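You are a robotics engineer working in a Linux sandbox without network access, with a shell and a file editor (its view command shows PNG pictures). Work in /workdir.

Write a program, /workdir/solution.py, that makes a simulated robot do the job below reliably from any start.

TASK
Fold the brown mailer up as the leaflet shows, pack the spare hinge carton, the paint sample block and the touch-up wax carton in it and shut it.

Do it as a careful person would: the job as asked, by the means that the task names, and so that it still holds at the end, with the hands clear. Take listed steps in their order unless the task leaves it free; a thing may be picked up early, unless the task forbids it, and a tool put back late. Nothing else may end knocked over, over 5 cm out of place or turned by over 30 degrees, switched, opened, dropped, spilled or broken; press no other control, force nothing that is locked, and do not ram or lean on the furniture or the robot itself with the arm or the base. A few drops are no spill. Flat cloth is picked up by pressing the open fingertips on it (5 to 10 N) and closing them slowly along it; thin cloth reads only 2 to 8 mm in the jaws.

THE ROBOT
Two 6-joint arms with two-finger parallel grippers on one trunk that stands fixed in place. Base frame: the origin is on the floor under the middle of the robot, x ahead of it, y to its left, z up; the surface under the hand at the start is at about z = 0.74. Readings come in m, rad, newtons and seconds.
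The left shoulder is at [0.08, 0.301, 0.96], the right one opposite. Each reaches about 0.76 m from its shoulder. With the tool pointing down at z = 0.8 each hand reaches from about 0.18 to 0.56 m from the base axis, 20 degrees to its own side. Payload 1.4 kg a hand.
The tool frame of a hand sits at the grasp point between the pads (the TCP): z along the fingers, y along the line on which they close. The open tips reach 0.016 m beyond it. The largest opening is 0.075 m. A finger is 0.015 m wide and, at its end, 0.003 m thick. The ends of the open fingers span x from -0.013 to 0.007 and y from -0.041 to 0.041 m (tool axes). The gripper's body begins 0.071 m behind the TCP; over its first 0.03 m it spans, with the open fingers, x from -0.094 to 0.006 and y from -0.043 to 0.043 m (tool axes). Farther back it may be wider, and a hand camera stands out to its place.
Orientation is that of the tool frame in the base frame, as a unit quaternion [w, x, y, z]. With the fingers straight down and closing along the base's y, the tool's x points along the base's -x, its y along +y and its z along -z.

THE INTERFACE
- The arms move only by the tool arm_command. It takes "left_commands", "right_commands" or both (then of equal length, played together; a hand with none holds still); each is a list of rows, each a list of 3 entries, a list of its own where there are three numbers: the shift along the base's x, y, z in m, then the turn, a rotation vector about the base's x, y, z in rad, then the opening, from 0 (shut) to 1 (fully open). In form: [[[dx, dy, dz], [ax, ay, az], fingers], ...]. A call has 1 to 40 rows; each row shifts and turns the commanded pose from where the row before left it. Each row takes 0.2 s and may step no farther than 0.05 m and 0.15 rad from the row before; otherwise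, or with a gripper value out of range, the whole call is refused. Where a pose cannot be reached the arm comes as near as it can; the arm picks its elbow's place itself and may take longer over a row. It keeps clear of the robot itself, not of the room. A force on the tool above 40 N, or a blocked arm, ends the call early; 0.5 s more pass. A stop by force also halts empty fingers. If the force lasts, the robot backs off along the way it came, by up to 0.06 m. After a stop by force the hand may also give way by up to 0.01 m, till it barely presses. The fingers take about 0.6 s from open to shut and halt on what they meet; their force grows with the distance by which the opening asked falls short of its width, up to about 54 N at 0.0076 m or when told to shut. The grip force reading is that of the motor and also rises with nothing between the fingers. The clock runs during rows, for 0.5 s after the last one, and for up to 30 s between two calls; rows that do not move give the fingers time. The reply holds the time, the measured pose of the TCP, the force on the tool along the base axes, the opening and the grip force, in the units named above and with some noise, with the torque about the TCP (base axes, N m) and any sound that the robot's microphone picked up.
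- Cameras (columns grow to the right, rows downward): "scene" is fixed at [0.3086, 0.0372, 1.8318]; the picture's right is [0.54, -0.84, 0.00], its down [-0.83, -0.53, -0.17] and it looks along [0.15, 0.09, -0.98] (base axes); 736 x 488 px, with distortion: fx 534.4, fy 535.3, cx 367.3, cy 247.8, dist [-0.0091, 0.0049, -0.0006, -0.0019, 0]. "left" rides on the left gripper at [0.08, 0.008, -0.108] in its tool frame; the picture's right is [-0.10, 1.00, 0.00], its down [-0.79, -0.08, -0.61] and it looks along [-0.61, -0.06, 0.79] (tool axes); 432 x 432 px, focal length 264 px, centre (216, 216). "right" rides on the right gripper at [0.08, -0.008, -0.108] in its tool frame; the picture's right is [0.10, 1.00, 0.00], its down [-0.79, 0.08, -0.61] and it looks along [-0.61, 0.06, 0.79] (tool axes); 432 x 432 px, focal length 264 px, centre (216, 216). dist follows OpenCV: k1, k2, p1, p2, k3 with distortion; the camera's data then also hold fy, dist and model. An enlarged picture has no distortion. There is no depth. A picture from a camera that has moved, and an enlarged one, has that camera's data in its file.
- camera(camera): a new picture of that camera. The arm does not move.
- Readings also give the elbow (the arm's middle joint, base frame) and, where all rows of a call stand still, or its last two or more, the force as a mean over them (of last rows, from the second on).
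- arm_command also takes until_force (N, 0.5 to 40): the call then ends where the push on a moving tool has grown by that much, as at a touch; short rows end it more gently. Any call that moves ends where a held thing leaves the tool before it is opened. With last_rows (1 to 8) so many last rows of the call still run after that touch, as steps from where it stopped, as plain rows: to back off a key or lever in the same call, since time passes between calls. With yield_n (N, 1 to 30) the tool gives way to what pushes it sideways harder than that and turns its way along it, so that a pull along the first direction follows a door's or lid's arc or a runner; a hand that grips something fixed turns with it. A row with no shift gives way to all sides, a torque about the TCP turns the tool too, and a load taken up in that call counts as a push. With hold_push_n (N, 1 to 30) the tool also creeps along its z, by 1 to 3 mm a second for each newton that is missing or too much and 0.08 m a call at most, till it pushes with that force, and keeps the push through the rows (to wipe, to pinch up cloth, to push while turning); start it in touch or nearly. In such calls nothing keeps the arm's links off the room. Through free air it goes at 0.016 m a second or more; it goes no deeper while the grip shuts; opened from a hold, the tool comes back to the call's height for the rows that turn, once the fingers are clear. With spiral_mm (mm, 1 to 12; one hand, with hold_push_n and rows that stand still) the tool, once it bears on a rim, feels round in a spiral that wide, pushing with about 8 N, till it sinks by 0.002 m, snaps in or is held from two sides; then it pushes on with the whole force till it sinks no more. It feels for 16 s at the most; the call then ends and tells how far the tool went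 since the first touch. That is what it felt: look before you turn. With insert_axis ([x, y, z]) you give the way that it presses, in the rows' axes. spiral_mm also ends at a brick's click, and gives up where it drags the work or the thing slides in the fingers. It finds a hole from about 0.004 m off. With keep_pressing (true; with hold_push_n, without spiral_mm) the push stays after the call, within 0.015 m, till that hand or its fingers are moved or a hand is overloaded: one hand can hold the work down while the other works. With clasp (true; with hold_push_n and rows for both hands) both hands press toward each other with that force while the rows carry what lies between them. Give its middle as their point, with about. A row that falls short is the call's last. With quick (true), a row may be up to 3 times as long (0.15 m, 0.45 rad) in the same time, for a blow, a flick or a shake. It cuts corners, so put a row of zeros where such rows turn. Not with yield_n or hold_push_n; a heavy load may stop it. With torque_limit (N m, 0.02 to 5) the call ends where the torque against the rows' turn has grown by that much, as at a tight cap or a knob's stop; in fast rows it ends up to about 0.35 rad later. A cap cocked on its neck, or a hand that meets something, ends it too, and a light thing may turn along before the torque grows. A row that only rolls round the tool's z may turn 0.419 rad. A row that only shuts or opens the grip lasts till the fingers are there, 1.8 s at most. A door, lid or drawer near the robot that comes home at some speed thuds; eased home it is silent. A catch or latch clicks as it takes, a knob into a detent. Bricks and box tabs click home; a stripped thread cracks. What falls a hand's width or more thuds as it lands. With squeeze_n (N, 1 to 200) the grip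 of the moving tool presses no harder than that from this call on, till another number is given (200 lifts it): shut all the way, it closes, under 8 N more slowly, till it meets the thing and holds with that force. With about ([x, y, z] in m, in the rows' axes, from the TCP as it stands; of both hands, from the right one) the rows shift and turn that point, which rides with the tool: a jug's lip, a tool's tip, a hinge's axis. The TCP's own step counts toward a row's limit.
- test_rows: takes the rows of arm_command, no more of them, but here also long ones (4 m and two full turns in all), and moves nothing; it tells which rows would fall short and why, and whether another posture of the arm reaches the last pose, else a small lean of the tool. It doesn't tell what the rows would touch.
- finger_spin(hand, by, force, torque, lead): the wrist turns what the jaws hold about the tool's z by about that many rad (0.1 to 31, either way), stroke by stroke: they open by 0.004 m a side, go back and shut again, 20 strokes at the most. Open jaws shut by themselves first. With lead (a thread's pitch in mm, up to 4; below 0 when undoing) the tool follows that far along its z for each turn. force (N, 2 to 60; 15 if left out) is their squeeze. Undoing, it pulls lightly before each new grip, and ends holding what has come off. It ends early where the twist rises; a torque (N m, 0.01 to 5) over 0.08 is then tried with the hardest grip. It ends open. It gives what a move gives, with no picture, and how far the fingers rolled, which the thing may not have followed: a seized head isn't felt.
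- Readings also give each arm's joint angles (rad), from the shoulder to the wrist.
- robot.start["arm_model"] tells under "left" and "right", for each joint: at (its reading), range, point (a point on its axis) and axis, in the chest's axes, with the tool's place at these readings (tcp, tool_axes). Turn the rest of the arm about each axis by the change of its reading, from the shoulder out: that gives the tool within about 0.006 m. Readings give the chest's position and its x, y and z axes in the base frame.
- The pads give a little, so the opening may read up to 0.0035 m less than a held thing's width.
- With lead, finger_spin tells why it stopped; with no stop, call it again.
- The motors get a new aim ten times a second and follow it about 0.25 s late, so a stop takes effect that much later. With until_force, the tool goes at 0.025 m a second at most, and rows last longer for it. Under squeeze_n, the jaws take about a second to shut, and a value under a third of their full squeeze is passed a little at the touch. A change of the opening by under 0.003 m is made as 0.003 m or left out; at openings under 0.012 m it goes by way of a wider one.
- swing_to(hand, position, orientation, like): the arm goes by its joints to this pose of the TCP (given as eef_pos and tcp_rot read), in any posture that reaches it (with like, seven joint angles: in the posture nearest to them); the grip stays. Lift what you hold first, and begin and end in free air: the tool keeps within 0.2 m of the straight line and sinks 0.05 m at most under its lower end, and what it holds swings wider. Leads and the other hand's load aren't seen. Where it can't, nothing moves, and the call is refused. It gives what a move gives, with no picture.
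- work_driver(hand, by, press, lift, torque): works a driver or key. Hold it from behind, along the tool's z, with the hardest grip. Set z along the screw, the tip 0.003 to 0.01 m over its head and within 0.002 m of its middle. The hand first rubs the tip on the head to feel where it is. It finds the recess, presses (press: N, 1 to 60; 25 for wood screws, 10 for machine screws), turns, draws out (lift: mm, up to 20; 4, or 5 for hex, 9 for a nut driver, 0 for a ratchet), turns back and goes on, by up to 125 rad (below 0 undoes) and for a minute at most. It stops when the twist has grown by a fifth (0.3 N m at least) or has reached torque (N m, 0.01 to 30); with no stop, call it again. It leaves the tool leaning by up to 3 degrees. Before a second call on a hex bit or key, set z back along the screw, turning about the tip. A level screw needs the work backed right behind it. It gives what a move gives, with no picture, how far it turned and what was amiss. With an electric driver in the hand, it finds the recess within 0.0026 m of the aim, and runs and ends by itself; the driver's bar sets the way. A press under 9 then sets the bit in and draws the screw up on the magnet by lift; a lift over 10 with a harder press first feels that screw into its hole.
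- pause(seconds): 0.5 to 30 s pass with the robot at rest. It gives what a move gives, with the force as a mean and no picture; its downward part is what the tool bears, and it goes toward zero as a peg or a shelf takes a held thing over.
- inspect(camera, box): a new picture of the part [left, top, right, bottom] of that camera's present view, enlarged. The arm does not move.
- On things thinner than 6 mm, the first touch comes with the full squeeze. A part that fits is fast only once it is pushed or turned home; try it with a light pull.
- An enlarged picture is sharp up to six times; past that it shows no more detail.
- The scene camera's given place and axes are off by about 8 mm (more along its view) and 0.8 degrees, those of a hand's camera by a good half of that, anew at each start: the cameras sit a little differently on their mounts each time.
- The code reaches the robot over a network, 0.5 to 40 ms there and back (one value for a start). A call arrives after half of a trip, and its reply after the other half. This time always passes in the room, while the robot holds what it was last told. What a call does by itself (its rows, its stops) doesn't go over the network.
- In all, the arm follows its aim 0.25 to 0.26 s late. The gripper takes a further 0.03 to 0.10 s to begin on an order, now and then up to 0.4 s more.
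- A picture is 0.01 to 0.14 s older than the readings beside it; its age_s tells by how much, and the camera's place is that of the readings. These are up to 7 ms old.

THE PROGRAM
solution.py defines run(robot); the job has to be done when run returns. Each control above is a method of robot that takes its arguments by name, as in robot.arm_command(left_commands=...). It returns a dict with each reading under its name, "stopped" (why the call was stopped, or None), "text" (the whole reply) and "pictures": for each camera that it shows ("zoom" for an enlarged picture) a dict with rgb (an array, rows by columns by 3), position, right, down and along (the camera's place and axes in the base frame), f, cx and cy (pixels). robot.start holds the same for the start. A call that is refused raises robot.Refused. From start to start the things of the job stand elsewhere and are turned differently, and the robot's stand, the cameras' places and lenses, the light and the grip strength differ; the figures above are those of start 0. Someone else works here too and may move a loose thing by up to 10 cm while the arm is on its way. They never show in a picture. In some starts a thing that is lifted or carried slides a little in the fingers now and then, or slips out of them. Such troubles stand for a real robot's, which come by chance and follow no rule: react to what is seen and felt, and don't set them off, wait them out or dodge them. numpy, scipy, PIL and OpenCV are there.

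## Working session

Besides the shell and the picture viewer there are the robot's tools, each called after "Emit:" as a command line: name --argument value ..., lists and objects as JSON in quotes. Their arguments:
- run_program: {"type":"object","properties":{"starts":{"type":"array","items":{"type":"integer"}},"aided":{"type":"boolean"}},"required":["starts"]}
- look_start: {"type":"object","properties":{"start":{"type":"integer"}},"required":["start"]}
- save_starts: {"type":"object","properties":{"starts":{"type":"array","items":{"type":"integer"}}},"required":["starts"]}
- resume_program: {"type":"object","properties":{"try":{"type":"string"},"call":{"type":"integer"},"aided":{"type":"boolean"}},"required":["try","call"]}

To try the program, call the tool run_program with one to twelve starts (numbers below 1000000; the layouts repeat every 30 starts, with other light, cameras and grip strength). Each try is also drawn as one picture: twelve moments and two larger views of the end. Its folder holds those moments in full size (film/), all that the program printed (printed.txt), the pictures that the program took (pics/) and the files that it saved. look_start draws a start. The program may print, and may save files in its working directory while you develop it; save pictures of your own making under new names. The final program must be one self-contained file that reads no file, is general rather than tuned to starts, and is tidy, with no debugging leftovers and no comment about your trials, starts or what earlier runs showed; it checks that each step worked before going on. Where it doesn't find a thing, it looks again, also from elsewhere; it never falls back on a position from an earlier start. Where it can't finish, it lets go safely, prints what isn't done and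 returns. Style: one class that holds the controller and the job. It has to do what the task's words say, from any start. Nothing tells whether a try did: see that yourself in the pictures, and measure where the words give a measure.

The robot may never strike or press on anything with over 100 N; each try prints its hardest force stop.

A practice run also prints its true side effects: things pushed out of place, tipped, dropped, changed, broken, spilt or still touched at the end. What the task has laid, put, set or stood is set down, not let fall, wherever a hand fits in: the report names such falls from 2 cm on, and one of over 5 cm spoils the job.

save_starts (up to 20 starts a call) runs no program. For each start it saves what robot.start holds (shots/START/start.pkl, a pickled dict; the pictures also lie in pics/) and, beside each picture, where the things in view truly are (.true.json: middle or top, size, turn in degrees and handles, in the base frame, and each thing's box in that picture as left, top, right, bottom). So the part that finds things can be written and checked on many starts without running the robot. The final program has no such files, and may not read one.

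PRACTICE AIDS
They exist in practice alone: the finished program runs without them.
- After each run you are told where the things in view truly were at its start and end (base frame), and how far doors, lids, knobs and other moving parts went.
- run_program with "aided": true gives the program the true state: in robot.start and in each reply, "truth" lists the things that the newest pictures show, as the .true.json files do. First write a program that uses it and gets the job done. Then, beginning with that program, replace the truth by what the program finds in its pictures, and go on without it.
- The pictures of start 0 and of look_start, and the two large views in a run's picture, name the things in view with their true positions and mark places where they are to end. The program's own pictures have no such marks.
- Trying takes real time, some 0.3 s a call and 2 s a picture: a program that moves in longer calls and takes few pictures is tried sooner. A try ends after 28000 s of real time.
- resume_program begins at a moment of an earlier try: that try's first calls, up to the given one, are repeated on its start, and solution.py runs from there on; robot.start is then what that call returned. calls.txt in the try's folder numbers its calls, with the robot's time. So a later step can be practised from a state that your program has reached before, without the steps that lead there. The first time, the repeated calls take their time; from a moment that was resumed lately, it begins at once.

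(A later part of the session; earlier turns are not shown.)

Emit:
run_program --starts '[50,51,52,53,54,55,150,161,63,66,69,74]'

```text
start 50: the program ran to its end; ended at 1113 s after 604 calls; force stops 0; side effects: none; picture: runs/133_start50/film.png
truly, at the start (base frame, m): brown mailer middle [0.464, -0.071, 0.741], turned -176.0 degrees; spare hinge carton middle [0.432, 0.256, 0.75], turned -89.0 degrees; brown mailer inside top [0.464, -0.075, 0.743], turned -176.0 degrees; paint sample block middle [0.476, 0.442, 0.748], turned -30.0 degrees; touch-up wax carton middle [0.361, -0.44, 0.749], turned -158.0 degrees; brown mailer right back ear middle [0.344, -0.173, 0.741], turned to 0.0 degrees (shut 90.0, open 0.0); brown mailer right wall top middle [0.293, -0.084, 0.741], turned to 0.0 degrees (shut 90.0, open 0.0); brown mailer right inner wall middle [0.257, -0.087, 0.741], turned to 0.0 degrees (shut 90.0, open 0.0); brown mailer right outer wall middle [0.328, -0.082, 0.741], turned to -0.0 degrees (shut 90.0, open 0.0); brown mailer right lid wing middle [0.363, -0.267, 0.741], turned to 0.0 degrees (shut 90.0, open 0.0); brown mailer right front ear middle [0.33, 0.011, 0.741], turned to -0.0 degrees (shut 90.0, open 0.0); brown mailer back wall middle [0.471, -0.165, 0.741], turned to -0.0 degrees (shut 90.0, open 0.0); brown mailer lid middle [0.479, -0.257, 0.741], turned to -0.0 degrees (shut 90.0, open 0.0); brown mailer front wall middle [0.457, 0.023, 0.741], turned to 0.0 degrees (shut 90.0, open 0.0); brown mailer tuck flap middle [0.485, -0.345, 0.741], turned to -0.0 degrees (shut 90.0, open 0.0); brown mailer left back ear middle [0.598, -0.153, 0.741], turned to 0.0 degrees (shut 90.0, open 0.0)
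truly, at the end (base frame, m): 
truly, parts that move: brown mailer right back ear turns from 90 (shut) to 0 (open) degrees: 0 at the start, -51.3 to 154.1 on the way, 89.6 at the end; brown mailer right wall top turns from 90 (shut) to 0 (open) degrees: 0 at the start, -0.1 to 99.7 on the way, 93 at the end; brown mailer right inner wall turns from 90 (shut) to 0 (open) degrees: 0 at the start, 0 to 102.1 on the way, 86.4 at the end; brown mailer right outer wall turns from 90 (shut) to 0 (open) degrees: -0 at the start, -0 to 90.4 on the way, 89.6 at the end; brown mailer right lid wing turns from 90 (shut) to 0 (open) degrees: 0 at the start, -1.3 to 172 on the way, 90.2 at the end; brown mailer right front ear turns from 90 (shut) to 0 (open) degrees: -0 at the start, -59.4 to 172 on the way, 89.5 at the end; brown mailer back wall turns from 90 (shut) to 0 (open) degrees: -0 at the start, -0 to 154 on the way, 91.2 at the end; brown mailer lid turns from 90 (shut) to 0 (open) degrees: -0 at the start, -51.3 to 91.1 on the way, 91 at the end
The mailer is folded, packed and shut.

start 51: the program ran to its end; ended at 1094 s after 628 calls; force stops 0; side effects: none; picture: runs/133_start51/film.png
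truly, at the start (base frame, m): brown mailer middle [0.491, -0.213, 0.741], turned 14.0 degrees; spare hinge carton middle [0.506, 0.259, 0.75], turned -16.0 degrees; brown mailer inside top [0.49, -0.209, 0.743], turned 14.0 degrees; paint sample block middle [0.623, 0.167, 0.748], turned 157.0 degrees; touch-up wax carton middle [0.491, -0.405, 0.749], turned 15.0 degrees; brown mailer left back ear middle [0.346, -0.153, 0.741], turned to 0.0 degrees (shut 90.0, open 0.0); brown mailer left outer wall middle [0.359, -0.245, 0.741], turned to -0.0 degrees (shut 90.0, open 0.0); brown mailer left wall top middle [0.324, -0.254, 0.741], turned to -0.0 degrees (shut 90.0, open 0.0); brown mailer left inner wall middle [0.29, -0.262, 0.741], turned to -0.0 degrees (shut 90.0, open 0.0); brown mailer left lid wing middle [0.334, -0.058, 0.741], turned to 0.0 degrees (shut 90.0, open 0.0); brown mailer left front ear middle [0.389, -0.333, 0.741], turned to -0.0 degrees (shut 90.0, open 0.0); brown mailer back wall middle [0.469, -0.121, 0.741], turned to -0.0 degrees (shut 90.0, open 0.0); brown mailer lid middle [0.447, -0.032, 0.741], turned to -0.0 degrees (shut 90.0, open 0.0); brown mailer front wall middle [0.514, -0.304, 0.741], turned to 0.0 degrees (shut 90.0, open 0.0); brown mailer tuck flap middle [0.426, 0.054, 0.741], turned to -0.0 degrees (shut 90.0, open 0.0); brown mailer right back ear middle [0.593, -0.093, 0.741], turned to 0.0 degrees (shut 90.0, open 0.0)
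truly, at the end (base frame, m): brown mailer middle [0.399, 0.001, 0.741], turned -87.0 degrees
truly, parts that move: brown mailer left back ear turns from 90 (shut) to 0 (open) degrees: 0 at the start, -59.7 to 156.1 on the way, 89.6 at the end; brown mailer left outer wall turns from 90 (shut) to 0 (open) degrees: -0 at the start, -0 to 90.4 on the way, 89.6 at the end; brown mailer left wall top turns from 90 (shut) to 0 (open) degrees: -0 at the start, -0 to 99.6 on the way, 92.9 at the end; brown mailer left inner wall turns from 90 (shut) to 0 (open) degrees: -0 at the start, -0 to 114.8 on the way, 86.4 at the end; brown mailer left lid wing turns from 90 (shut) to 0 (open) degrees: 0 at the start, -4.1 to 172 on the way, 89.1 at the end; brown mailer left front ear turns from 90 (shut) to 0 (open) degrees: -0 at the start, -46.3 to 172 on the way, 89.5 at the end; brown mailer back wall turns from 90 (shut) to 0 (open) degrees: -0 at the start, -0 to 156.5 on the way, 91.2 at the end; brown mailer lid turns from 90 (shut) to 0 (open) degrees: -0 at the start, -50.7 to 91.1 on the way, 91 at the end
The mailer is folded, packed and shut.

start 52: the program ran to its end; ended at 1175 s after 648 calls; force stops 0; side effects: none; picture: runs/133_start52/film.png
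truly, at the start (base frame, m): brown mailer middle [0.382, -0.098, 0.741], turned -137.0 degrees; spare hinge carton middle [0.495, 0.198, 0.75], turned -37.0 degrees; brown mailer inside top [0.385, -0.101, 0.743], turned -137.0 degrees; paint sample block middle [0.326, 0.18, 0.748], turned -84.0 degrees; touch-up wax carton middle [0.396, -0.482, 0.749], turned -120.0 degrees; brown mailer front wall middle [0.319, -0.029, 0.741], turned to 0.0 degrees (shut 90.0, open 0.0); brown mailer left front ear middle [0.413, 0.057, 0.741], turned to -0.0 degrees (shut 90.0, open 0.0); brown mailer right back ear middle [0.352, -0.252, 0.741], turned to 0.0 degrees (shut 90.0, open 0.0); brown mailer right outer wall middle [0.283, -0.19, 0.741], turned to 0.0 degrees (shut 90.0, open 0.0); brown mailer right front ear middle [0.226, -0.116, 0.741], turned to -0.0 degrees (shut 90.0, open 0.0); brown mailer right wall top middle [0.256, -0.214, 0.741], turned to 0.0 degrees (shut 90.0, open 0.0); brown mailer right inner wall middle [0.23, -0.238, 0.741], turned to 0.0 degrees (shut 90.0, open 0.0); brown mailer right lid wing middle [0.424, -0.314, 0.741], turned to 0.0 degrees (shut 90.0, open 0.0); brown mailer back wall middle [0.446, -0.167, 0.741], turned to -0.0 degrees (shut 90.0, open 0.0); brown mailer left outer wall middle [0.482, -0.005, 0.741], turned to 0.0 degrees (shut 90.0, open 0.0); brown mailer lid middle [0.509, -0.234, 0.741], turned to -0.0 degrees (shut 90.0, open 0.0)
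truly, at the end (base frame, m): brown mailer middle [0.404, 0.012, 0.741], turned -86.0 degrees
truly, parts that move: brown mailer front wall turns from 90 (shut) to 0 (open) degrees: 0 at the start, 0 to 153.5 on the way, 89.2 at the end; brown mailer left front ear turns from 90 (shut) to 0 (open) degrees: -0 at the start, -46.8 to 172 on the way, 89.5 at the end; brown mailer right back ear turns from 90 (shut) to 0 (open) degrees: 0 at the start, -60.2 to 164 on the way, 89.6 at the end; brown mailer right outer wall turns from 90 (shut) to 0 (open) degrees: 0 at the start, 0 to 90.4 on the way, 89.6 at the end; brown mailer right front ear turns from 90 (shut) to 0 (open) degrees: -0 at the start, -24 to 172 on the way, 89.5 at the end; brown mailer right wall top turns from 90 (shut) to 0 (open) degrees: 0 at the start, -0.1 to 99.2 on the way, 92.9 at the end; brown mailer right inner wall turns from 90 (shut) to 0 (open) degrees: 0 at the start, 0 to 105.3 on the way, 86.4 at the end; brown mailer right lid wing turns from 90 (shut) to 0 (open) degrees: 0 at the start, -3.8 to 172 on the way, 90.1 at the end
The mailer is folded, packed and shut.

start 53: the program ran to its end; ended at 1222 s after 657 calls; force stops 1, the hardest at 40 N; side effects: none; picture: runs/133_start53/film.png
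truly, at the start (base frame, m): brown mailer middle [0.458, 0.014, 0.741], turned -130.0 degrees; spare hinge carton middle [0.676, 0.288, 0.75], turned 179.0 degrees; brown mailer inside top [0.461, 0.011, 0.743], turned -130.0 degrees; paint sample block middle [0.42, 0.397, 0.748], turned -123.0 degrees; touch-up wax carton middle [0.382, -0.337, 0.749], turned 119.0 degrees; brown mailer right front ear middle [0.305, -0.024, 0.741], turned to -0.0 degrees (shut 90.0, open 0.0); brown mailer front wall middle [0.386, 0.074, 0.741], turned to 0.0 degrees (shut 90.0, open 0.0); brown mailer right inner wall middle [0.324, -0.144, 0.741], turned to 0.0 degrees (shut 90.0, open 0.0); brown mailer right wall top middle [0.347, -0.117, 0.741], turned to 0.0 degrees (shut 90.0, open 0.0); brown mailer right outer wall middle [0.37, -0.09, 0.741], turned to 0.0 degrees (shut 90.0, open 0.0); brown mailer left front ear middle [0.469, 0.171, 0.741], turned to -0.0 degrees (shut 90.0, open 0.0); brown mailer right back ear middle [0.446, -0.143, 0.741], turned to 0.0 degrees (shut 90.0, open 0.0); brown mailer left outer wall middle [0.546, 0.118, 0.741], turned to 0.0 degrees (shut 90.0, open 0.0); brown mailer left wall top middle [0.569, 0.145, 0.741], turned to 0.0 degrees (shut 90.0, open 0.0); brown mailer back wall middle [0.53, -0.047, 0.741], turned to -0.0 degrees (shut 90.0, open 0.0); brown mailer left inner wall middle [0.591, 0.172, 0.741], turned to 0.0 degrees (shut 90.0, open 0.0)
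truly, at the end (base frame, m): brown mailer middle [0.414, -0.013, 0.741], turned -92.0 degrees
truly, parts that move: brown mailer right front ear turns from 90 (shut) to 0 (open) degrees: -0 at the start, -70.8 to 172 on the way, 89.5 at the end; brown mailer front wall turns from 90 (shut) to 0 (open) degrees: 0 at the start, 0 to 160.3 on the way, 89.2 at the end; brown mailer right inner wall turns from 90 (shut) to 0 (open) degrees: 0 at the start, -0.1 to 104.5 on the way, 86.5 at the end; brown mailer right wall top turns from 90 (shut) to 0 (open) degrees: 0 at the start, -0.1 to 99.4 on the way, 92.9 at the end; brown mailer right outer wall turns from 90 (shut) to 0 (open) degrees: 0 at the start, 0 to 90.4 on the way, 89.6 at the end; brown mailer left front ear turns from 90 (shut) to 0 (open) degrees: -0 at the start, -70.8 to 172 on the way, 89.5 at the end; brown mailer right back ear turns from 90 (shut) to 0 (open) degrees: 0 at the start, -31.8 to 153.9 on the way, 89.6 at the end; brown mailer left outer wall turns from 90 (shut) to 0 (open) degrees: 0 at the start, 0 to 90.4 on the way, 89.6 at the end
Trying to lay the blank straight: stopped in row 7 (left hand): the force on the tool passed its limit at 40 N (the readings are from after the stop); the commanded pose is now the measured one
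The mailer is folded, packed and shut.

start 54: the program ran to its end; ended at 1804 s after 1109 calls; force stops 0; side effects: none; picture: runs/133_start54/film.png
truly, at the start (base frame, m): brown mailer middle [0.389, -0.137, 0.741], turned -168.0 degrees; spare hinge carton middle [0.477, 0.121, 0.75], turned -101.0 degrees; brown mailer inside top [0.39, -0.141, 0.743], turned -168.0 degrees; paint sample block middle [0.228, 0.178, 0.748], turned -112.0 degrees; touch-up wax carton middle [0.264, -0.502, 0.749], turned -165.0 degrees; brown mailer right front ear middle [0.245, -0.074, 0.741], turned to -0.0 degrees (shut 90.0, open 0.0); brown mailer front wall middle [0.369, -0.046, 0.741], turned to 0.0 degrees (shut 90.0, open 0.0); brown mailer right lid wing middle [0.316, -0.345, 0.741], turned to 0.0 degrees (shut 90.0, open 0.0); brown mailer right back ear middle [0.285, -0.255, 0.741], turned to 0.0 degrees (shut 90.0, open 0.0); brown mailer lid middle [0.429, -0.32, 0.741], turned to -0.0 degrees (shut 90.0, open 0.0); brown mailer back wall middle [0.409, -0.229, 0.741], turned to -0.0 degrees (shut 90.0, open 0.0); brown mailer right outer wall middle [0.256, -0.167, 0.741], turned to 0.0 degrees (shut 90.0, open 0.0); brown mailer tuck flap middle [0.448, -0.406, 0.741], turned to -0.0 degrees (shut 90.0, open 0.0); brown mailer right wall top middle [0.221, -0.174, 0.741], turned to 0.0 degrees (shut 90.0, open 0.0); brown mailer right inner wall middle [0.187, -0.182, 0.741], turned to 0.0 degrees (shut 90.0, open 0.0); brown mailer left front ear middle [0.494, -0.02, 0.741], turned to -0.0 degrees (shut 90.0, open 0.0)
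truly, at the end (base frame, m): brown mailer middle [0.389, -0.137, 0.742], turned -168.0 degrees; spare hinge carton middle [0.477, 0.121, 0.75], turned -101.0 degrees; brown mailer inside top [0.39, -0.141, 0.743], turned -168.0 degrees; paint sample block middle [0.274, 0.228, 0.748], turned -113.0 degrees; touch-up wax carton middle [0.375, -0.453, 0.751], turned 154.0 degrees; brown mailer right lid wing middle [0.316, -0.345, 0.742], turned to 0.0 degrees (shut 90.0, open 0.0); brown mailer tuck flap middle [0.448, -0.406, 0.741], turned to 0.0 degrees (shut 90.0, open 0.0); brown mailer right back ear middle [0.285, -0.255, 0.742], turned to 0.0 degrees (shut 90.0, open 0.0); brown mailer lid middle [0.429, -0.32, 0.742], turned to -0.0 degrees (shut 90.0, open 0.0); brown mailer right inner wall middle [0.187, -0.182, 0.742], turned to -0.0 degrees (shut 90.0, open 0.0); brown mailer right wall top middle [0.221, -0.174, 0.742], turned to -0.0 degrees (shut 90.0, open 0.0); brown mailer right outer wall middle [0.256, -0.167, 0.742], turned to 0.0 degrees (shut 90.0, open 0.0)
truly, parts that move: brown mailer right front ear turns from 90 (shut) to 0 (open) degrees: -0 at the start, -0 to -0 on the way, 0 at the end; brown mailer front wall turns from 90 (shut) to 0 (open) degrees: 0 at the start, 0 to 0 on the way, 0 at the end; brown mailer right lid wing turns from 90 (shut) to 0 (open) degrees: 0 at the start, 0 to 0 on the way, 0 at the end; brown mailer right back ear turns from 90 (shut) to 0 (open) degrees: 0 at the start, 0 to 0 on the way, 0 at the end; brown mailer lid turns from 90 (shut) to 0 (open) degrees: -0 at the start, -0 to -0 on the way, -0 at the end; brown mailer back wall turns from 90 (shut) to 0 (open) degrees: -0 at the start, -0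 to -0 on the way, 0 at the end; brown mailer right outer wall turns from 90 (shut) to 0 (open) degrees: 0 at the start, 0 to 0 on the way, 0 at the end; brown mailer tuck flap turns from 90 (shut) to 0 (open) degrees: -0 at the start, -0 to -0 on the way, 0 at the end
Trying to set the paint sample block aside: the paint sample block could not be grasped
Trying to set the paint sample block aside: the paint sample block could not be grasped
Trying to set the paint sample block aside: the paint sample block could not be grasped
Trying to set the paint sample block aside: the paint sample block could not be grasped
Trying to set the paint sample block aside: the paint sample block could not be grasped
Setback at getting ready: could not set the paint sample block aside
Trying to set the paint sample block aside: the paint sample block could not be grasped
Trying to set the paint sample block aside: the paint sample block could not be grasped
Trying to set the paint sample block aside: the paint sample block could not be grasped
Trying to set the paint sample block aside: the paint sample block could not be grasped
Trying to set the paint sample block aside: the paint sample block could not be grasped
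Trying to set the paint sample block aside: the paint sample block could not be grasped
Setback at getting ready: could not set the paint sample block aside
Trying to set the paint sample block aside: the paint sample block could not be grasped
Trying to set the paint sample block aside: the paint sample block could not be grasped
Trying to set the paint sample block aside: the paint sample block could not be grasped
Trying to set the paint sample block aside: the paint sample block could not be grasped
Trying to set the paint sample block aside: the paint sample block could not be grasped
Trying to set the paint sample block aside: the paint sample block could not be grasped
Setback at getting ready: could not set the paint sample block aside
Not done: getting ready, the long walls, the ears, the side walls, packing, the wings and the flap, shutting the lid

start 55: the program ran to its end; ended at 1120 s after 626 calls; force stops 0; side effects: none; picture: runs/133_start55/film.png
truly, at the start (base frame, m): brown mailer middle [0.402, 0.055, 0.741], turned -87.0 degrees; spare hinge carton middle [0.614, 0.53, 0.75], turned 166.0 degrees; brown mailer inside top [0.406, 0.055, 0.743], turned -87.0 degrees; paint sample block middle [0.511, 0.341, 0.748], turned -29.0 degrees; touch-up wax carton middle [0.369, -0.301, 0.749], turned 36.0 degrees; brown mailer right front ear middle [0.315, -0.076, 0.741], turned to -0.0 degrees (shut 90.0, open 0.0); brown mailer front wall middle [0.308, 0.051, 0.741], turned to 0.0 degrees (shut 90.0, open 0.0); brown mailer right outer wall middle [0.408, -0.081, 0.741], turned to 0.0 degrees (shut 90.0, open 0.0); brown mailer right wall top middle [0.41, -0.116, 0.741], turned to 0.0 degrees (shut 90.0, open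 0.0); brown mailer right inner wall middle [0.412, -0.152, 0.741], turned to 0.0 degrees (shut 90.0, open 0.0); brown mailer left front ear middle [0.303, 0.178, 0.741], turned to -0.0 degrees (shut 90.0, open 0.0); brown mailer right back ear middle [0.5, -0.068, 0.741], turned to 0.0 degrees (shut 90.0, open 0.0); brown mailer back wall middle [0.496, 0.06, 0.741], turned to -0.0 degrees (shut 90.0, open 0.0); brown mailer left outer wall middle [0.395, 0.191, 0.741], turned to 0.0 degrees (shut 90.0, open 0.0); brown mailer left wall top middle [0.394, 0.227, 0.741], turned to 0.0 degrees (shut 90.0, open 0.0); brown mailer left back ear middle [0.488, 0.187, 0.741], turned to 0.0 degrees (shut 90.0, open 0.0)
truly, at the end (base frame, m): brown mailer middle [0.423, 0.01, 0.741], turned -86.0 degrees
truly, parts that move: brown mailer right front ear turns from 90 (shut) to 0 (open) degrees: -0 at the start, -64.2 to 172 on the way, 89.5 at the end; brown mailer front wall turns from 90 (shut) to 0 (open) degrees: 0 at the start, 0 to 159.1 on the way, 89.2 at the end; brown mailer right outer wall turns from 90 (shut) to 0 (open) degrees: 0 at the start, 0 to 90.4 on the way, 89.6 at the end; brown mailer right wall top turns from 90 (shut) to 0 (open) degrees: 0 at the start, 0 to 99.2 on the way, 92.8 at the end; brown mailer right inner wall turns from 90 (shut) to 0 (open) degrees: 0 at the start, 0 to 111.6 on the way, 86.5 at the end; brown mailer left front ear turns from 90 (shut) to 0 (open) degrees: -0 at the start, -64.2 to 172 on the way, 89.5 at the end; brown mailer right back ear turns from 90 (shut) to 0 (open) degrees: 0 at the start, -55.3 to 164.7 on the way, 89.6 at the end; brown mailer back wall turns from 90 (shut) to 0 (open) degrees: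 -0 at the start, -0 to 155.2 on the way, 91.2 at the end
The mailer is folded, packed and shut.

start 150: the program ran to its end; ended at 1085 s after 599 calls; force stops 0; side effects: none; picture: runs/133_start150/film.png
truly, at the start (base frame, m): brown mailer middle [0.43, 0.126, 0.741], turned -92.0 degrees; spare hinge carton middle [0.588, 0.294, 0.75], turned 22.0 degrees; brown mailer inside top [0.434, 0.126, 0.743], turned -92.0 degrees; paint sample block middle [0.302, 0.42, 0.748], turned -84.0 degrees; touch-up wax carton middle [0.298, -0.154, 0.749], turned -122.0 degrees; brown mailer left front ear middle [0.342, 0.257, 0.741], turned to -0.0 degrees (shut 90.0, open 0.0); brown mailer right front ear middle [0.332, 0.002, 0.741], turned to -0.0 degrees (shut 90.0, open 0.0); brown mailer left wall top middle [0.436, 0.298, 0.741], turned to 0.0 degrees (shut 90.0, open 0.0); brown mailer left outer wall middle [0.435, 0.262, 0.741], turned to 0.0 degrees (shut 90.0, open 0.0); brown mailer left inner wall middle [0.438, 0.333, 0.741], turned to 0.0 degrees (shut 90.0, open 0.0); brown mailer right outer wall middle [0.424, -0.01, 0.741], turned to 0.0 degrees (shut 90.0, open 0.0); brown mailer right wall top middle [0.423, -0.045, 0.741], turned to 0.0 degrees (shut 90.0, open 0.0); brown mailer front wall middle [0.336, 0.13, 0.741], turned to 0.0 degrees (shut 90.0, open 0.0); brown mailer right inner wall middle [0.422, -0.081, 0.741], turned to 0.0 degrees (shut 90.0, open 0.0); brown mailer left back ear middle [0.527, 0.25, 0.741], turned to 0.0 degrees (shut 90.0, open 0.0); brown mailer right back ear middle [0.517, -0.005, 0.741], turned to 0.0 degrees (shut 90.0, open 0.0)
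truly, at the end (base frame, m): 
truly, parts that move: brown mailer left front ear turns from 90 (shut) to 0 (open) degrees: -0 at the start, -55.1 to 172 on the way, 89.5 at the end; brown mailer right front ear turns from 90 (shut) to 0 (open) degrees: -0 at the start, -55.1 to 172 on the way, 89.5 at the end; brown mailer left wall top turns from 90 (shut) to 0 (open) degrees: 0 at the start, 0 to 99.5 on the way, 93.5 at the end; brown mailer left outer wall turns from 90 (shut) to 0 (open) degrees: 0 at the start, 0 to 90.4 on the way, 89.6 at the end; brown mailer left inner wall turns from 90 (shut) to 0 (open) degrees: 0 at the start, 0 to 104.2 on the way, 85.9 at the end; brown mailer right outer wall turns from 90 (shut) to 0 (open) degrees: 0 at the start, 0 to 90.4 on the way, 89.6 at the end; brown mailer right wall top turns from 90 (shut) to 0 (open) degrees: 0 at the start, 0 to 99.4 on the way, 92.8 at the end; brown mailer front wall turns from 90 (shut) to 0 (open) degrees: 0 at the start, 0 to 155.5 on the way, 89.2 at the end
The mailer is folded, packed and shut.

start 161: the program ran to its end; ended at 464 s after 248 calls; force stops 0; side effects: none; picture: runs/133_start161/film.png
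truly, at the start (base frame, m): brown mailer middle [0.336, -0.181, 0.741], turned -28.0 degrees; spare hinge carton middle [0.509, 0.265, 0.75], turned -149.0 degrees; brown mailer inside top [0.337, -0.178, 0.743], turned -28.0 degrees; paint sample block middle [0.324, 0.186, 0.748], turned -30.0 degrees; touch-up wax carton middle [0.433, -0.402, 0.749], turned -137.0 degrees; brown mailer front wall middle [0.292, -0.264, 0.741], turned to 0.0 degrees (shut 90.0, open 0.0); brown mailer left lid wing middle [0.32, 0.039, 0.741], turned to 0.0 degrees (shut 90.0, open 0.0); brown mailer left back ear middle [0.266, -0.04, 0.741], turned to 0.0 degrees (shut 90.0, open 0.0); brown mailer right front ear middle [0.405, -0.322, 0.741], turned to -0.0 degrees (shut 90.0, open 0.0); brown mailer left front ear middle [0.18, -0.204, 0.741], turned to -0.0 degrees (shut 90.0, open 0.0); brown mailer right outer wall middle [0.456, -0.244, 0.741], turned to 0.0 degrees (shut 90.0, open 0.0); brown mailer back wall middle [0.379, -0.098, 0.741], turned to -0.0 degrees (shut 90.0, open 0.0); brown mailer left outer wall middle [0.215, -0.118, 0.741], turned to 0.0 degrees (shut 90.0, open 0.0); brown mailer lid middle [0.422, -0.016, 0.741], turned to -0.0 degrees (shut 90.0, open 0.0); brown mailer left wall top middle [0.184, -0.101, 0.741], turned to 0.0 degrees (shut 90.0, open 0.0); brown mailer left inner wall middle [0.152, -0.085, 0.741], turned to 0.0 degrees (shut 90.0, open 0.0)
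truly, at the end (base frame, m): brown mailer middle [0.375, -0.071, 0.741], turned 0.0 degrees; spare hinge carton middle [0.497, 0.437, 0.75], turned -162.0 degrees; brown mailer inside top [0.375, -0.067, 0.743], turned 0.0 degrees; paint sample block middle [0.38, 0.441, 0.748], turned 25.0 degrees; touch-up wax carton middle [0.422, -0.454, 0.749], turned 157.0 degrees
truly, parts that move: brown mailer front wall turns from 90 (shut) to 0 (open) degrees: 0 at the start, 0 to 161.2 on the way, 95.9 at the end; brown mailer left lid wing turns from 90 (shut) to 0 (open) degrees: 0 at the start, -22.5 to 0 on the way, -10 at the end; brown mailer left back ear turns from 90 (shut) to 0 (open) degrees: 0 at the start, 0 to 0.2 on the way, 0.2 at the end; brown mailer right front ear turns from 90 (shut) to 0 (open) degrees: -0 at the start, -73.3 to -0 on the way, -40.7 at the end; brown mailer left front ear turns from 90 (shut) to 0 (open) degrees: -0 at the start, -73.4 to -0 on the way, -40.7 at the end; brown mailer right outer wall turns from 90 (shut) to 0 (open) degrees: 0 at the start, 0 to 0.1 on the way, 0 at the end; brown mailer back wall turns from 90 (shut) to 0 (open) degrees: -0 at the start, -0 to 49 on the way, 21.4 at the end; brown mailer left outer wall turns from 90 (shut) to 0 (open) degrees: 0 at the start, 0 to 0.3 on the way, 0 at the end
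Setback at the long walls: the lid has folded in place of the back wall
Setback at the long walls: the lid has folded in place of the back wall
Setback at the long walls: the lid has folded in place of the back wall
Not done: the long walls, the ears, the side walls, packing, the wings and the flap, shutting the lid

start 63: the program ran to its end; ended at 1101 s after 616 calls; force stops 0; side effects: none; picture: runs/133_start63/film.png
truly, at the start (base frame, m): brown mailer middle [0.428, -0.028, 0.741], turned -24.0 degrees; spare hinge carton middle [0.576, 0.367, 0.75], turned 3.0 degrees; brown mailer inside top [0.429, -0.024, 0.743], turned -24.0 degrees; paint sample block middle [0.341, 0.324, 0.748], turned -26.0 degrees; touch-up wax carton middle [0.352, -0.255, 0.749], turned -93.0 degrees; brown mailer left lid wing middle [0.398, 0.19, 0.741], turned to 0.0 degrees (shut 90.0, open 0.0); brown mailer left front ear middle [0.274, -0.061, 0.741], turned to -0.0 degrees (shut 90.0, open 0.0); brown mailer left back ear middle [0.349, 0.109, 0.741], turned to 0.0 degrees (shut 90.0, open 0.0); brown mailer front wall middle [0.39, -0.114, 0.741], turned to 0.0 degrees (shut 90.0, open 0.0); brown mailer left outer wall middle [0.304, 0.027, 0.741], turned to -0.0 degrees (shut 90.0, open 0.0); brown mailer left wall top middle [0.271, 0.042, 0.741], turned to 0.0 degrees (shut 90.0, open 0.0); brown mailer lid middle [0.504, 0.142, 0.741], turned to -0.0 degrees (shut 90.0, open 0.0); brown mailer back wall middle [0.466, 0.058, 0.741], turned to -0.0 degrees (shut 90.0, open 0.0); brown mailer left inner wall middle [0.239, 0.057, 0.741], turned to -0.0 degrees (shut 90.0, open 0.0); brown mailer tuck flap middle [0.54, 0.223, 0.741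], turned to -0.0 degrees (shut 90.0, open 0.0); brown mailer right front ear middle [0.506, -0.165, 0.741], turned to -0.0 degrees (shut 90.0, open 0.0)
truly, at the end (base frame, m): brown mailer middle [0.392, 0.004, 0.741], turned -87.0 degrees
truly, parts that move: brown mailer left lid wing turns from 90 (shut) to 0 (open) degrees: 0 at the start, -5.4 to 172 on the way, 89.1 at the end; brown mailer left front ear turns from 90 (shut) to 0 (open) degrees: -0 at the start, -47.2 to 172 on the way, 89.5 at the end; brown mailer left back ear turns from 90 (shut) to 0 (open) degrees: 0 at the start, -59.8 to 159 on the way, 89.6 at the end; brown mailer front wall turns from 90 (shut) to 0 (open) degrees: 0 at the start, 0 to 153.7 on the way, 89.2 at the end; brown mailer left outer wall turns from 90 (shut) to 0 (open) degrees: -0 at the start, -0 to 90.4 on the way, 89.6 at the end; brown mailer left wall top turns from 90 (shut) to 0 (open) degrees: 0 at the start, 0 to 99.5 on the way, 93 at the end; brown mailer lid turns from 90 (shut) to 0 (open) degrees: -0 at the start, -49.5 to 91.1 on the way, 91 at the end; brown mailer back wall turns from 90 (shut) to 0 (open) degrees: -0 at the start, -0 to 156.5 on the way, 91.2 at the end
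The mailer is folded, packed and shut.

start 66: the program ran to its end; ended at 1179 s after 629 calls; force stops 0; side effects: none; picture: runs/133_start66/film.png
truly, at the start (base frame, m): brown mailer middle [0.362, 0.178, 0.741], turned -152.0 degrees; spare hinge carton middle [0.443, 0.49, 0.75], turned -149.0 degrees; brown mailer inside top [0.364, 0.175, 0.743], turned -152.0 degrees; paint sample block middle [0.328, 0.389, 0.748], turned -4.0 degrees; touch-up wax carton middle [0.524, -0.229, 0.749], turned 92.0 degrees; brown mailer right back ear middle [0.292, 0.037, 0.741], turned to 0.0 degrees (shut 90.0, open 0.0); brown mailer right outer wall middle [0.241, 0.115, 0.741], turned to -0.0 degrees (shut 90.0, open 0.0); brown mailer right wall top middle [0.209, 0.099, 0.741], turned to -0.0 degrees (shut 90.0, open 0.0); brown mailer right inner wall middle [0.178, 0.082, 0.741], turned to -0.0 degrees (shut 90.0, open 0.0); brown mailer right lid wing middle [0.346, -0.041, 0.741], turned to 0.0 degrees (shut 90.0, open 0.0); brown mailer left front ear middle [0.432, 0.32, 0.741], turned to -0.0 degrees (shut 90.0, open 0.0); brown mailer back wall middle [0.405, 0.095, 0.741], turned to -0.0 degrees (shut 90.0, open 0.0); brown mailer front wall middle [0.318, 0.261, 0.741], turned to 0.0 degrees (shut 90.0, open 0.0); brown mailer right front ear middle [0.206, 0.201, 0.741], turned to -0.0 degrees (shut 90.0, open 0.0); brown mailer lid middle [0.448, 0.013, 0.741], turned to -0.0 degrees (shut 90.0, open 0.0); brown mailer left outer wall middle [0.482, 0.242, 0.741], turned to 0.0 degrees (shut 90.0, open 0.0)
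truly, at the end (base frame, m): brown mailer middle [0.414, 0.001, 0.741], turned -88.0 degrees
truly, parts that move: brown mailer right back ear turns from 90 (shut) to 0 (open) degrees: 0 at the start, -34.5 to 159.4 on the way, 89.6 at the end; brown mailer right outer wall turns from 90 (shut) to 0 (open) degrees: -0 at the start, -0 to 90.4 on the way, 89.6 at the end; brown mailer right wall top turns from 90 (shut) to 0 (open) degrees: -0 at the start, -0.2 to 99.2 on the way, 93 at the end; brown mailer right inner wall turns from 90 (shut) to 0 (open) degrees: -0 at the start, -0.1 to 100.4 on the way, 86.4 at the end; brown mailer right lid wing turns from 90 (shut) to 0 (open) degrees: 0 at the start, -1.8 to 172 on the way, 90.8 at the end; brown mailer left front ear turns from 90 (shut) to 0 (open) degrees: -0 at the start, -73 to 172 on the way, 89.5 at the end; brown mailer back wall turns from 90 (shut) to 0 (open) degrees: -0 at the start, -0 to 149.7 on the way, 91.2 at the end; brown mailer front wall turns from 90 (shut) to 0 (open) degrees: 0 at the start, 0 to 160.9 on the way, 89.2 at the end
The mailer is folded, packed and shut.

start 69: the program ran to its end; ended at 1136 s after 620 calls; force stops 0; side effects: none; picture: runs/133_start69/film.png
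truly, at the start (base frame, m): brown mailer middle [0.385, 0.07, 0.741], turned -84.0 degrees; spare hinge carton middle [0.523, 0.486, 0.75], turned -99.0 degrees; brown mailer inside top [0.389, 0.07, 0.743], turned -84.0 degrees; paint sample block middle [0.467, 0.355, 0.748], turned -151.0 degrees; touch-up wax carton middle [0.415, -0.246, 0.749], turned -19.0 degrees; brown mailer right front ear middle [0.305, -0.066, 0.741], turned to -0.0 degrees (shut 90.0, open 0.0); brown mailer front wall middle [0.292, 0.061, 0.741], turned to 0.0 degrees (shut 90.0, open 0.0); brown mailer right outer wall middle [0.398, -0.066, 0.741], turned to 0.0 degrees (shut 90.0, open 0.0); brown mailer right wall top middle [0.402, -0.101, 0.741], turned to 0.0 degrees (shut 90.0, open 0.0); brown mailer right inner wall middle [0.405, -0.136, 0.741], turned to 0.0 degrees (shut 90.0, open 0.0); brown mailer left inner wall middle [0.365, 0.276, 0.741], turned to 0.0 degrees (shut 90.0, open 0.0); brown mailer left wall top middle [0.368, 0.241, 0.741], turned to 0.0 degrees (shut 90.0, open 0.0); brown mailer right back ear middle [0.49, -0.048, 0.741], turned to 0.0 degrees (shut 90.0, open 0.0); brown mailer left outer wall middle [0.372, 0.205, 0.741], turned to 0.0 degrees (shut 90.0, open 0.0); brown mailer left front ear middle [0.28, 0.188, 0.741], turned to -0.0 degrees (shut 90.0, open 0.0); brown mailer back wall middle [0.479, 0.079, 0.741], turned to -0.0 degrees (shut 90.0, open 0.0)
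truly, at the end (base frame, m): 
truly, parts that move: brown mailer right front ear turns from 90 (shut) to 0 (open) degrees: -0 at the start, -57.6 to 172 on the way, 89.5 at the end; brown mailer front wall turns from 90 (shut) to 0 (open) degrees: 0 at the start, 0 to 156.7 on the way, 89.2 at the end; brown mailer right outer wall turns from 90 (shut) to 0 (open) degrees: 0 at the start, 0 to 90.4 on the way, 89.6 at the end; brown mailer right wall top turns from 90 (shut) to 0 (open) degrees: 0 at the start, -0.1 to 99.3 on the way, 93.6 at the end; brown mailer right inner wall turns from 90 (shut) to 0 (open) degrees: 0 at the start, 0 to 107.7 on the way, 85.7 at the end; brown mailer left inner wall turns from 90 (shut) to 0 (open) degrees: 0 at the start, 0 to 105.9 on the way, 86.4 at the end; brown mailer left wall top turns from 90 (shut) to 0 (open) degrees: 0 at the start, 0 to 99.8 on the way, 93 at the end; brown mailer right back ear turns from 90 (shut) to 0 (open) degrees: 0 at the start, -52.8 to 158.4 on the way, 89.6 at the end
The mailer is folded, packed and shut.

start 74: the program ran to its end; ended at 1103 s after 640 calls; force stops 0; side effects: none; picture: runs/133_start74/film.png
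truly, at the start (base frame, m): brown mailer middle [0.484, 0.06, 0.741], turned 41.0 degrees; spare hinge carton middle [0.25, 0.332, 0.75], turned -33.0 degrees; brown mailer inside top [0.481, 0.063, 0.743], turned 41.0 degrees; paint sample block middle [0.314, 0.427, 0.748], turned -17.0 degrees; touch-up wax carton middle [0.425, -0.241, 0.749], turned 65.0 degrees; brown mailer tuck flap middle [0.302, 0.267, 0.741], turned to -0.0 degrees (shut 90.0, open 0.0); brown mailer left inner wall middle [0.328, -0.076, 0.741], turned to 0.0 degrees (shut 90.0, open 0.0); brown mailer left wall top middle [0.355, -0.053, 0.741], turned to 0.0 degrees (shut 90.0, open 0.0); brown mailer lid middle [0.361, 0.2, 0.741], turned to -0.0 degrees (shut 90.0, open 0.0); brown mailer left back ear middle [0.327, 0.046, 0.741], turned to 0.0 degrees (shut 90.0, open 0.0); brown mailer left outer wall middle [0.382, -0.03, 0.741], turned to 0.0 degrees (shut 90.0, open 0.0); brown mailer right lid wing middle [0.448, 0.278, 0.741], turned to 0.0 degrees (shut 90.0, open 0.0); brown mailer left lid wing middle [0.273, 0.124, 0.741], turned to 0.0 degrees (shut 90.0, open 0.0); brown mailer left front ear middle [0.449, -0.094, 0.741], turned to -0.0 degrees (shut 90.0, open 0.0); brown mailer back wall middle [0.422, 0.131, 0.741], turned to -0.0 degrees (shut 90.0, open 0.0); brown mailer right back ear middle [0.519, 0.214, 0.741], turned to 0.0 degrees (shut 90.0, open 0.0)
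truly, at the end (base frame, m): brown mailer middle [0.392, -0.016, 0.741], turned -91.0 degrees
truly, parts that move: brown mailer tuck flap turns from 90 (shut) to 0 (open) degrees: -0 at the start, -1.1 to 139.3 on the way, 88.6 at the end; brown mailer left inner wall turns from 90 (shut) to 0 (open) degrees: 0 at the start, 0 to 104.1 on the way, 85.8 at the end; brown mailer left wall top turns from 90 (shut) to 0 (open) degrees: 0 at the start, 0 to 99.4 on the way, 93.6 at the end; brown mailer lid turns from 90 (shut) to 0 (open) degrees: -0 at the start, -45.2 to 91.1 on the way, 91 at the end; brown mailer left back ear turns from 90 (shut) to 0 (open) degrees: 0 at the start, -29.6 to 158 on the way, 89.6 at the end; brown mailer left outer wall turns from 90 (shut) to 0 (open) degrees: 0 at the start, 0 to 90.4 on the way, 89.6 at the end; brown mailer right lid wing turns from 90 (shut) to 0 (open) degrees: 0 at the start, -3.1 to 172 on the way, 89.4 at the end; brown mailer left lid wing turns from 90 (shut) to 0 (open) degrees: 0 at the start, -0.2 to 172 on the way, 91.4 at the end
Trying to fold the flap: stopped in row 2 (right hand): the arm was blocked; the commanded pose is now the measured one
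The mailer is folded, packed and shut.
```

```bash
cd /workdir
sed -n '195,250p' runs/133_start161/calls.txt | cut -c1-110; grep -h "sweep<bend_back" runs/13[12]*/log.txt | cut -c1-110 | awk 'NR%2==1'; cat src/goods.py
```

```text
195 373.1 s arm_command
196 375.1 s arm_command
197 376.8 s arm_command
198 379.6 s arm_command
199 390.1 s pause
200 396.1 s arm_command
201 396.2 s inspect
202 396.2 s camera
203 396.3 s camera
204 398.8 s inspect
205 410.9 s arm_command
206 412.2 s arm_command
207 413.2 s arm_command
208 414.9 s arm_command
209 416.3 s arm_command
210 417.6 s arm_command
211 418.6 s arm_command
212 420.1 s arm_command
213 420.9 s swing_to
214 421.8 s arm_command
215 425.0 s arm_command
216 425.8 s swing_to
217 426.5 s arm_command
218 429.6 s arm_command
219 429.6 s inspect
220 432.2 s arm_command
221 433.6 s arm_command
222 434.3 s arm_command
223 435.9 s arm_command
224 437.2 s arm_command
225 438.6 s arm_command
226 439.3 s arm_command
227 440.9 s arm_command
228 441.6 s swing_to
229 442.4 s arm_command
230 443.9 s arm_command
231 444.7 s swing_to
232 445.5 s arm_command
233 447.0 s arm_command
234 447.1 s inspect
235 449.6 s arm_command
236 451.0 s arm_command
237 451.8 s arm_command
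238 453.3 s arm_command
239 454.6 s arm_command
240 456.0 s arm_command
241 456.8 s arm_command
242 458.3 s arm_command
243 459.1 s swing_to
244 459.8 s arm_command
245 461.3 s arm_command
246 462.0 s swing_to
247 462.8 s arm_command
248 464.3 s arm_command
#159    move<sweep<bend_back l e[-5  0 -1] F[ 0 -1  1] w0  BW=8 L=27 @425,-80/-5
#165    move<sweep<bend_back l e[-2 -1 -1] F[ 0 -1  1] w0  BW=8 L=27 @386,-79/-1
#178    sweep<bend_back<act l e[ 0 -2  0] F[ 0 -1  1] w0  BW=9 L=27 @381,-84/-1
#173    sweep<bend_back<act l e[-2 -2 -1] F[ 0 -1  1] w0  BW=8 L=28 @378,-90/-3
#122    sweep<bend_back<act l e[-2  0  0] F[ 0 -1  1] w0  BW=8 L=28 TF=1 @430,-73/0
#199    sweep<bend_back<act l e[-6 -2 -1] F[ 0 -1  1] w0  BW=8 L=27 TF=1 @441,-57/-1
#290    sweep<bend_back<act l e[-2 -2  0] F[ 0 -1  1] w0  BW=8 L=28 TF=1 @411,-73/0
#174    sweep<bend_back<act l e[-2 -2  0] F[ 0 -1  1] w0  BW=8 L=26 @365,-92/-4
    # ---- Handling the things to pack ----

    def seek_goods(self, name):
        """Looks all over the table for a thing: with the scene camera, then with the hands' cameras."""
        self.rest(*HANDS)
        whole = self.view('scene')
        for y in (0.35, -0.35, 0):
            found = self.spot_goods(whole, name, np.array([0.45, y]), 0.36)
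            found = found and self.spot_goods(self.view('scene', found[0], 0.12), name, found[0], 0.03)
            if found:
                return found
        for h in HANDS[::-1] if name == WAX else HANDS:
            for x, y in ((0.27, 0.5), (0.38, 0.5), (0.48, 0.45), (0.5, 0.3), (0.38, 0.25), (0.28, 0.22)):
                p = x * X + y * outward(h) + (TABLE + 0.18) * Z
                self.swing(h, p, lean(X, 0, -X), 0)
                found = self.spot_goods(self.view(h), name, p, 0.22)
                if found:
                    return found
            self.rest(h)
        raise RuntimeError(f'the {name} is not found')

    def grasps(self, h, place, yaw, leans=(18,), ways=1):
        """The poses in which hand h can take a thing across its width, a little off its middle."""
        shoulder = self.arms[h].points[0]
        for angle in leans:
            for x in sorted((heading(yaw), -heading(yaw)), key=lambda x: x @ (place - shoulder))[:ways]:
                p, R = place + 0.015 * x + 0.006 * Z, lean(x, angle, x)
                if self.free_air(p, R, 0) and all(self.posture(h, p + z * Z, R, 0.03) is not None for z in (0, 0.09)):
                    yield p, R

    def pull(self, h, name):
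        """Drags a thing that lies too near or too far to be grasped, with the fingertips on its top."""
        (place, yaw), rng = self.goods[name], self.rng
        self.goods[name] = None
        step = 0.07 * unit(0.42 * (X + outward(h)) + TABLE * Z - place)
        for angle in np.linspace(0, 50, 1500):
            R = lean(heading(rng.uniform(0, 360)), angle, heading(rng.uniform(0, 360)))
            p = place + rng.uniform(-0.025, 0.025) * heading(yaw) + GOODS[name][2] * Z
            if p[0] > 0.225 and self.free_air(p, R, 0.01) and all(
                    self.posture(h, p + d, R, 0.05) is not None for d in (0.06 * Z, 0, step, step + 0.06 * Z)):
                break
        else:
            raise RuntimeError(f'the {name} is out of reach')
        self.swing(h, p + 0.06 * Z, R, 0)
        self.press(h, p, R, -3 * Z)
        self.move({h: [to(force=1.5 * unit(step) - 3 * Z, rows=2), to(p + step, force=1.5 * unit(step) - 3 * Z)]}, 0.01, wait=2)
        self.shift(h, 0.06 * Z)

    def pick(self, name, leans=(18,), ways=1):
        """Grasps a thing where it is seen to lie. Returns the hand."""
        for _ in range(6):
            place, yaw = self.goods[name] = self.goods.get(name) or self.seek_goods(name)
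            h = 'left' if place[1] > 0 else 'right'
            p, R = next(self.grasps(h, place, yaw, leans, ways), (None, None))
            if p is None:
                return None
            self.swing(h, p + 0.09 * Z, R, OPEN)
            load = self.track(h, [to(rows=2)])
            seen = self.goods[name] = self.spot_goods(self.view(h), name, place, 0.12)
            if not seen or np.linalg.norm(seen[0] - place) > 0.012 or abs(wrap(seen[1] - yaw, 180)) > 8:
                continue
            Q = turn(Z, wrap(seen[1] - yaw, 180))
            p, R = seen[0] + Q @ (p - place), Q @ R
            load = self.track(h, [to(p + 0.035 * Z, R)], load, speed=0.02)
            self.move({h: [to(p, force=load), to(width=0, force=load, rows=6)]}, 0.012, wait=3, squeeze_n=8)
            if self.holds(h, name):
                return h
            self.goods[name] = None
            self.move({h: [to(width=OPEN, rows=4), to(p + 0.09 * Z)]})
        raise RuntimeError(f'the {name} could not be grasped')

    def holds(self, h, name):
        return abs(self.width(h) - GOODS[name][1] + 0.001) < 0.005

    def parking(self, h, name):
        """Free places at the table's side, the best first, each with a yaw at which a thing can be grasped there."""
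        taken = [found[0] for n, found in self.goods.items() if found and n != name]
        spots = []
        for x, skew in itertools.product(np.arange(max(0.28, self.table.near + 0.05), 0.62, 0.02), (0, 25, -25, 50, -50)):
            place = x * X + 0.45 * outward(h) + TABLE * Z
            ray = place - self.arms[h].points[0]
            if all(np.linalg.norm(place - p) > 0.1 for p in taken):
                cost = abs(x - np.clip(self.goods[name][0][0], 0.34, 0.52)) + abs(skew) / 300
                spots.append((cost, place, math.degrees(math.atan2(ray[1], ray[0])) + skew))
        return (s[1:] for s in sorted(spots, key=lambda s: s[0])
                if all(any(self.grasps(h, s[1] + slack * X, s[2])) for slack in (-0.02, 0.015)))

    def parked(self, name):
        """Whether a thing lies out of the mailer's way, where it can be grasped for packing."""
        place, yaw = self.goods[name] = self.goods.get(name) or self.seek_goods(name)
        return abs(place[1]) > 0.425 and any(self.grasps('left' if place[1] > 0 else 'right', place, yaw))

    def park(self, name):
        """Sets a thing aside, or drags it to where it can be grasped."""
        h = self.pick(name, (18, 8, 28, 0, 36, -10), 2)
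        if not (h and self.set_aside(h, name)):
            self.pull('left' if self.goods[name][0][1] > 0 else 'right', name)

    def set_down(self, h, name, *path):
        """Lowers the held thing along a path of the fingertips, and lets go at its end."""
        load = self.track(h, [to(p) for p in path[:-1]], speed=0.02)
        self.move({h: to(path[-1], force=load - Z)}, 0.008, wait=1)
        if self.tip(h)[2] > path[-1][2] + 0.008:
            load = self.track(h, [to(path[-1] + 0.025 * Z)] * 2, load, gain=0.9)
            self.move({h: to(path[-1], force=load - Z)}, 0.008, wait=1)
        self.carried = None
        self.move({h: to(width=GOODS[name][1] + 0.009, force=load - Z, rows=4)}, wait=1)

    def pack(self, name):
        """Lays a thing into the mailer, lengthwise from front to back."""
        h = self.pick(name)
        if h is None:
            return self.park(name)
        (_, V, s, P), x = self.frame(h), self.arms[h].goal.R[:, 0]
        angle = wrap(self.box[3] - 90 - math.degrees(math.atan2(x[1], x[0])))
        path = self.route(h, name, np.maximum(P(s * 0.21, -0.01, 0), [0.405, -1, 0]), (angle, angle - 360 * np.sign(angle)))
        if path is None:
            return self.set_aside(h, name)
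        u, tilt = SLOTS[name]
        if name == WAX and len(self.spans) == 2:
            u = (self.spans[HINGE][0] + self.spans[PAINT][1]) / 2
        p, up = P(u, -0.009, CARD + 0.006 + GOODS[name][1] / 2 * abs(sin(tilt))), turn(V, -tilt / 2) @ Z - 0.15 * V
        self.bring(h, name, path)
        self.bring(h, name, [to(P(s * 0.17, -0.035, 0.092)), to(p + 0.083 * up, turn(V, -tilt) @ path[-1].R)], 0.03)
        self.doubt[[0, 1, 3]] = 0.004, 0.004, 2
        self.set_down(h, name, p + 0.07 * up, p + 0.024 * up, p)
        self.shift(h, 0.03 * up, 0.07 * up, speed=0.02)
        self.stand_by(h)

    def route(self, h, name, spot, angles):
        """Poses that carry the held thing low over the table to spot, turned by one of the angles, or None."""
        grip, place = self.arms[h].goal, self.goods[name][0]
        others = [found[0] for n, found in self.goods.items() if found and n != name]
        for angle, bow in itertools.product(angles, (0, 0.08)):
            ks = np.linspace(0, 1, 9)
            line = [place + k * (spot - place) + bow * min(1, 5 * k, 2 - 2 * k) * X for k in ks]
            height = 0.028 if any(np.linalg.norm(p - q) < 0.1 for p in line for q in others) else 0.016
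            path = [to(p + turn(Z, k * angle) @ (grip.p - place) + height * Z, turn(Z, k * angle) @ grip.R) for k, p in zip(ks, line)]
            if self.reachable(h, path + [to(path[-1].p + 0.07 * Z, path[-1].R)]):
                return path
        return None

    def bring(self, h, name, path, speed=0.02):
        self.goods[name], self.carried = None, name
        self.move({h: path}, speed)
        if not self.holds(h, name):
            raise RuntimeError(f'the {name} slipped out')

    def packed(self, name):
        """Whether a thing is seen inside the mailer. Notes its least and its greatest u."""
        length, width, height = GOODS[name]
        for camera in ('scene', *HANDS):
            if camera in HANDS:
                U, _, s, P = self.frame(camera)
                R = stance(s * U, 25, 5)
                self.swing(camera, P(s * 0.11, -0.1, 0.3) - R @ EYE, R)
            view = self.view(camera, self.place(0, 0, height), 0.13)
            if camera in HANDS:
                self.stand_by(camera)
            colour = self.coloured(view, name) * (name != WAX or view.shade > np.median(view.shade) - 0.15)
            inside = self.plan(view, colour, self.place(0, 0, CARD + height), 191, 0.001, self.box[3])[40:151] > 0.5
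            for step, size in ((cv2.MORPH_CLOSE, 7), (cv2.MORPH_OPEN, 9)):
                inside = cv2.morphologyEx(inside.astype(np.uint8), step, np.ones((size, size)))
            for left, _, across, _, area in sorted(cv2.connectedComponentsWithStats(inside)[2][1:], key=lambda blob: -blob[4])[:1]:
                if area > 0.25e6 * length * width:
                    self.spans[name] = np.array([left, left + across]) / 1000 - 0.095
                    return True
        return False

    def set_aside(self, h, name):
        """Carries the held thing to the table's side; lets go of it and returns False if there is no way."""
        for spot, yaw in self.parking(h, name):
            angle = wrap(yaw - self.goods[name][1], 180)
            path = self.route(h, name, spot, (angle, angle - 180 * np.sign(angle)))
            if path:
                self.bring(h, name, path)
                self.set_down(h, name, *(np.r_[path[-1].p[:2], TABLE + z] for z in (0.018, 0.006)))
                self.shift(h, 0.08 * Z)
                self.goods[name] = self.spot_goods(self.view(h), name, spot, 0.05)
                return True
        self.move({h: [to(width=OPEN, rows=4), to(self.arms[h].goal.p + 0.09 * Z)]})
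        return False
```

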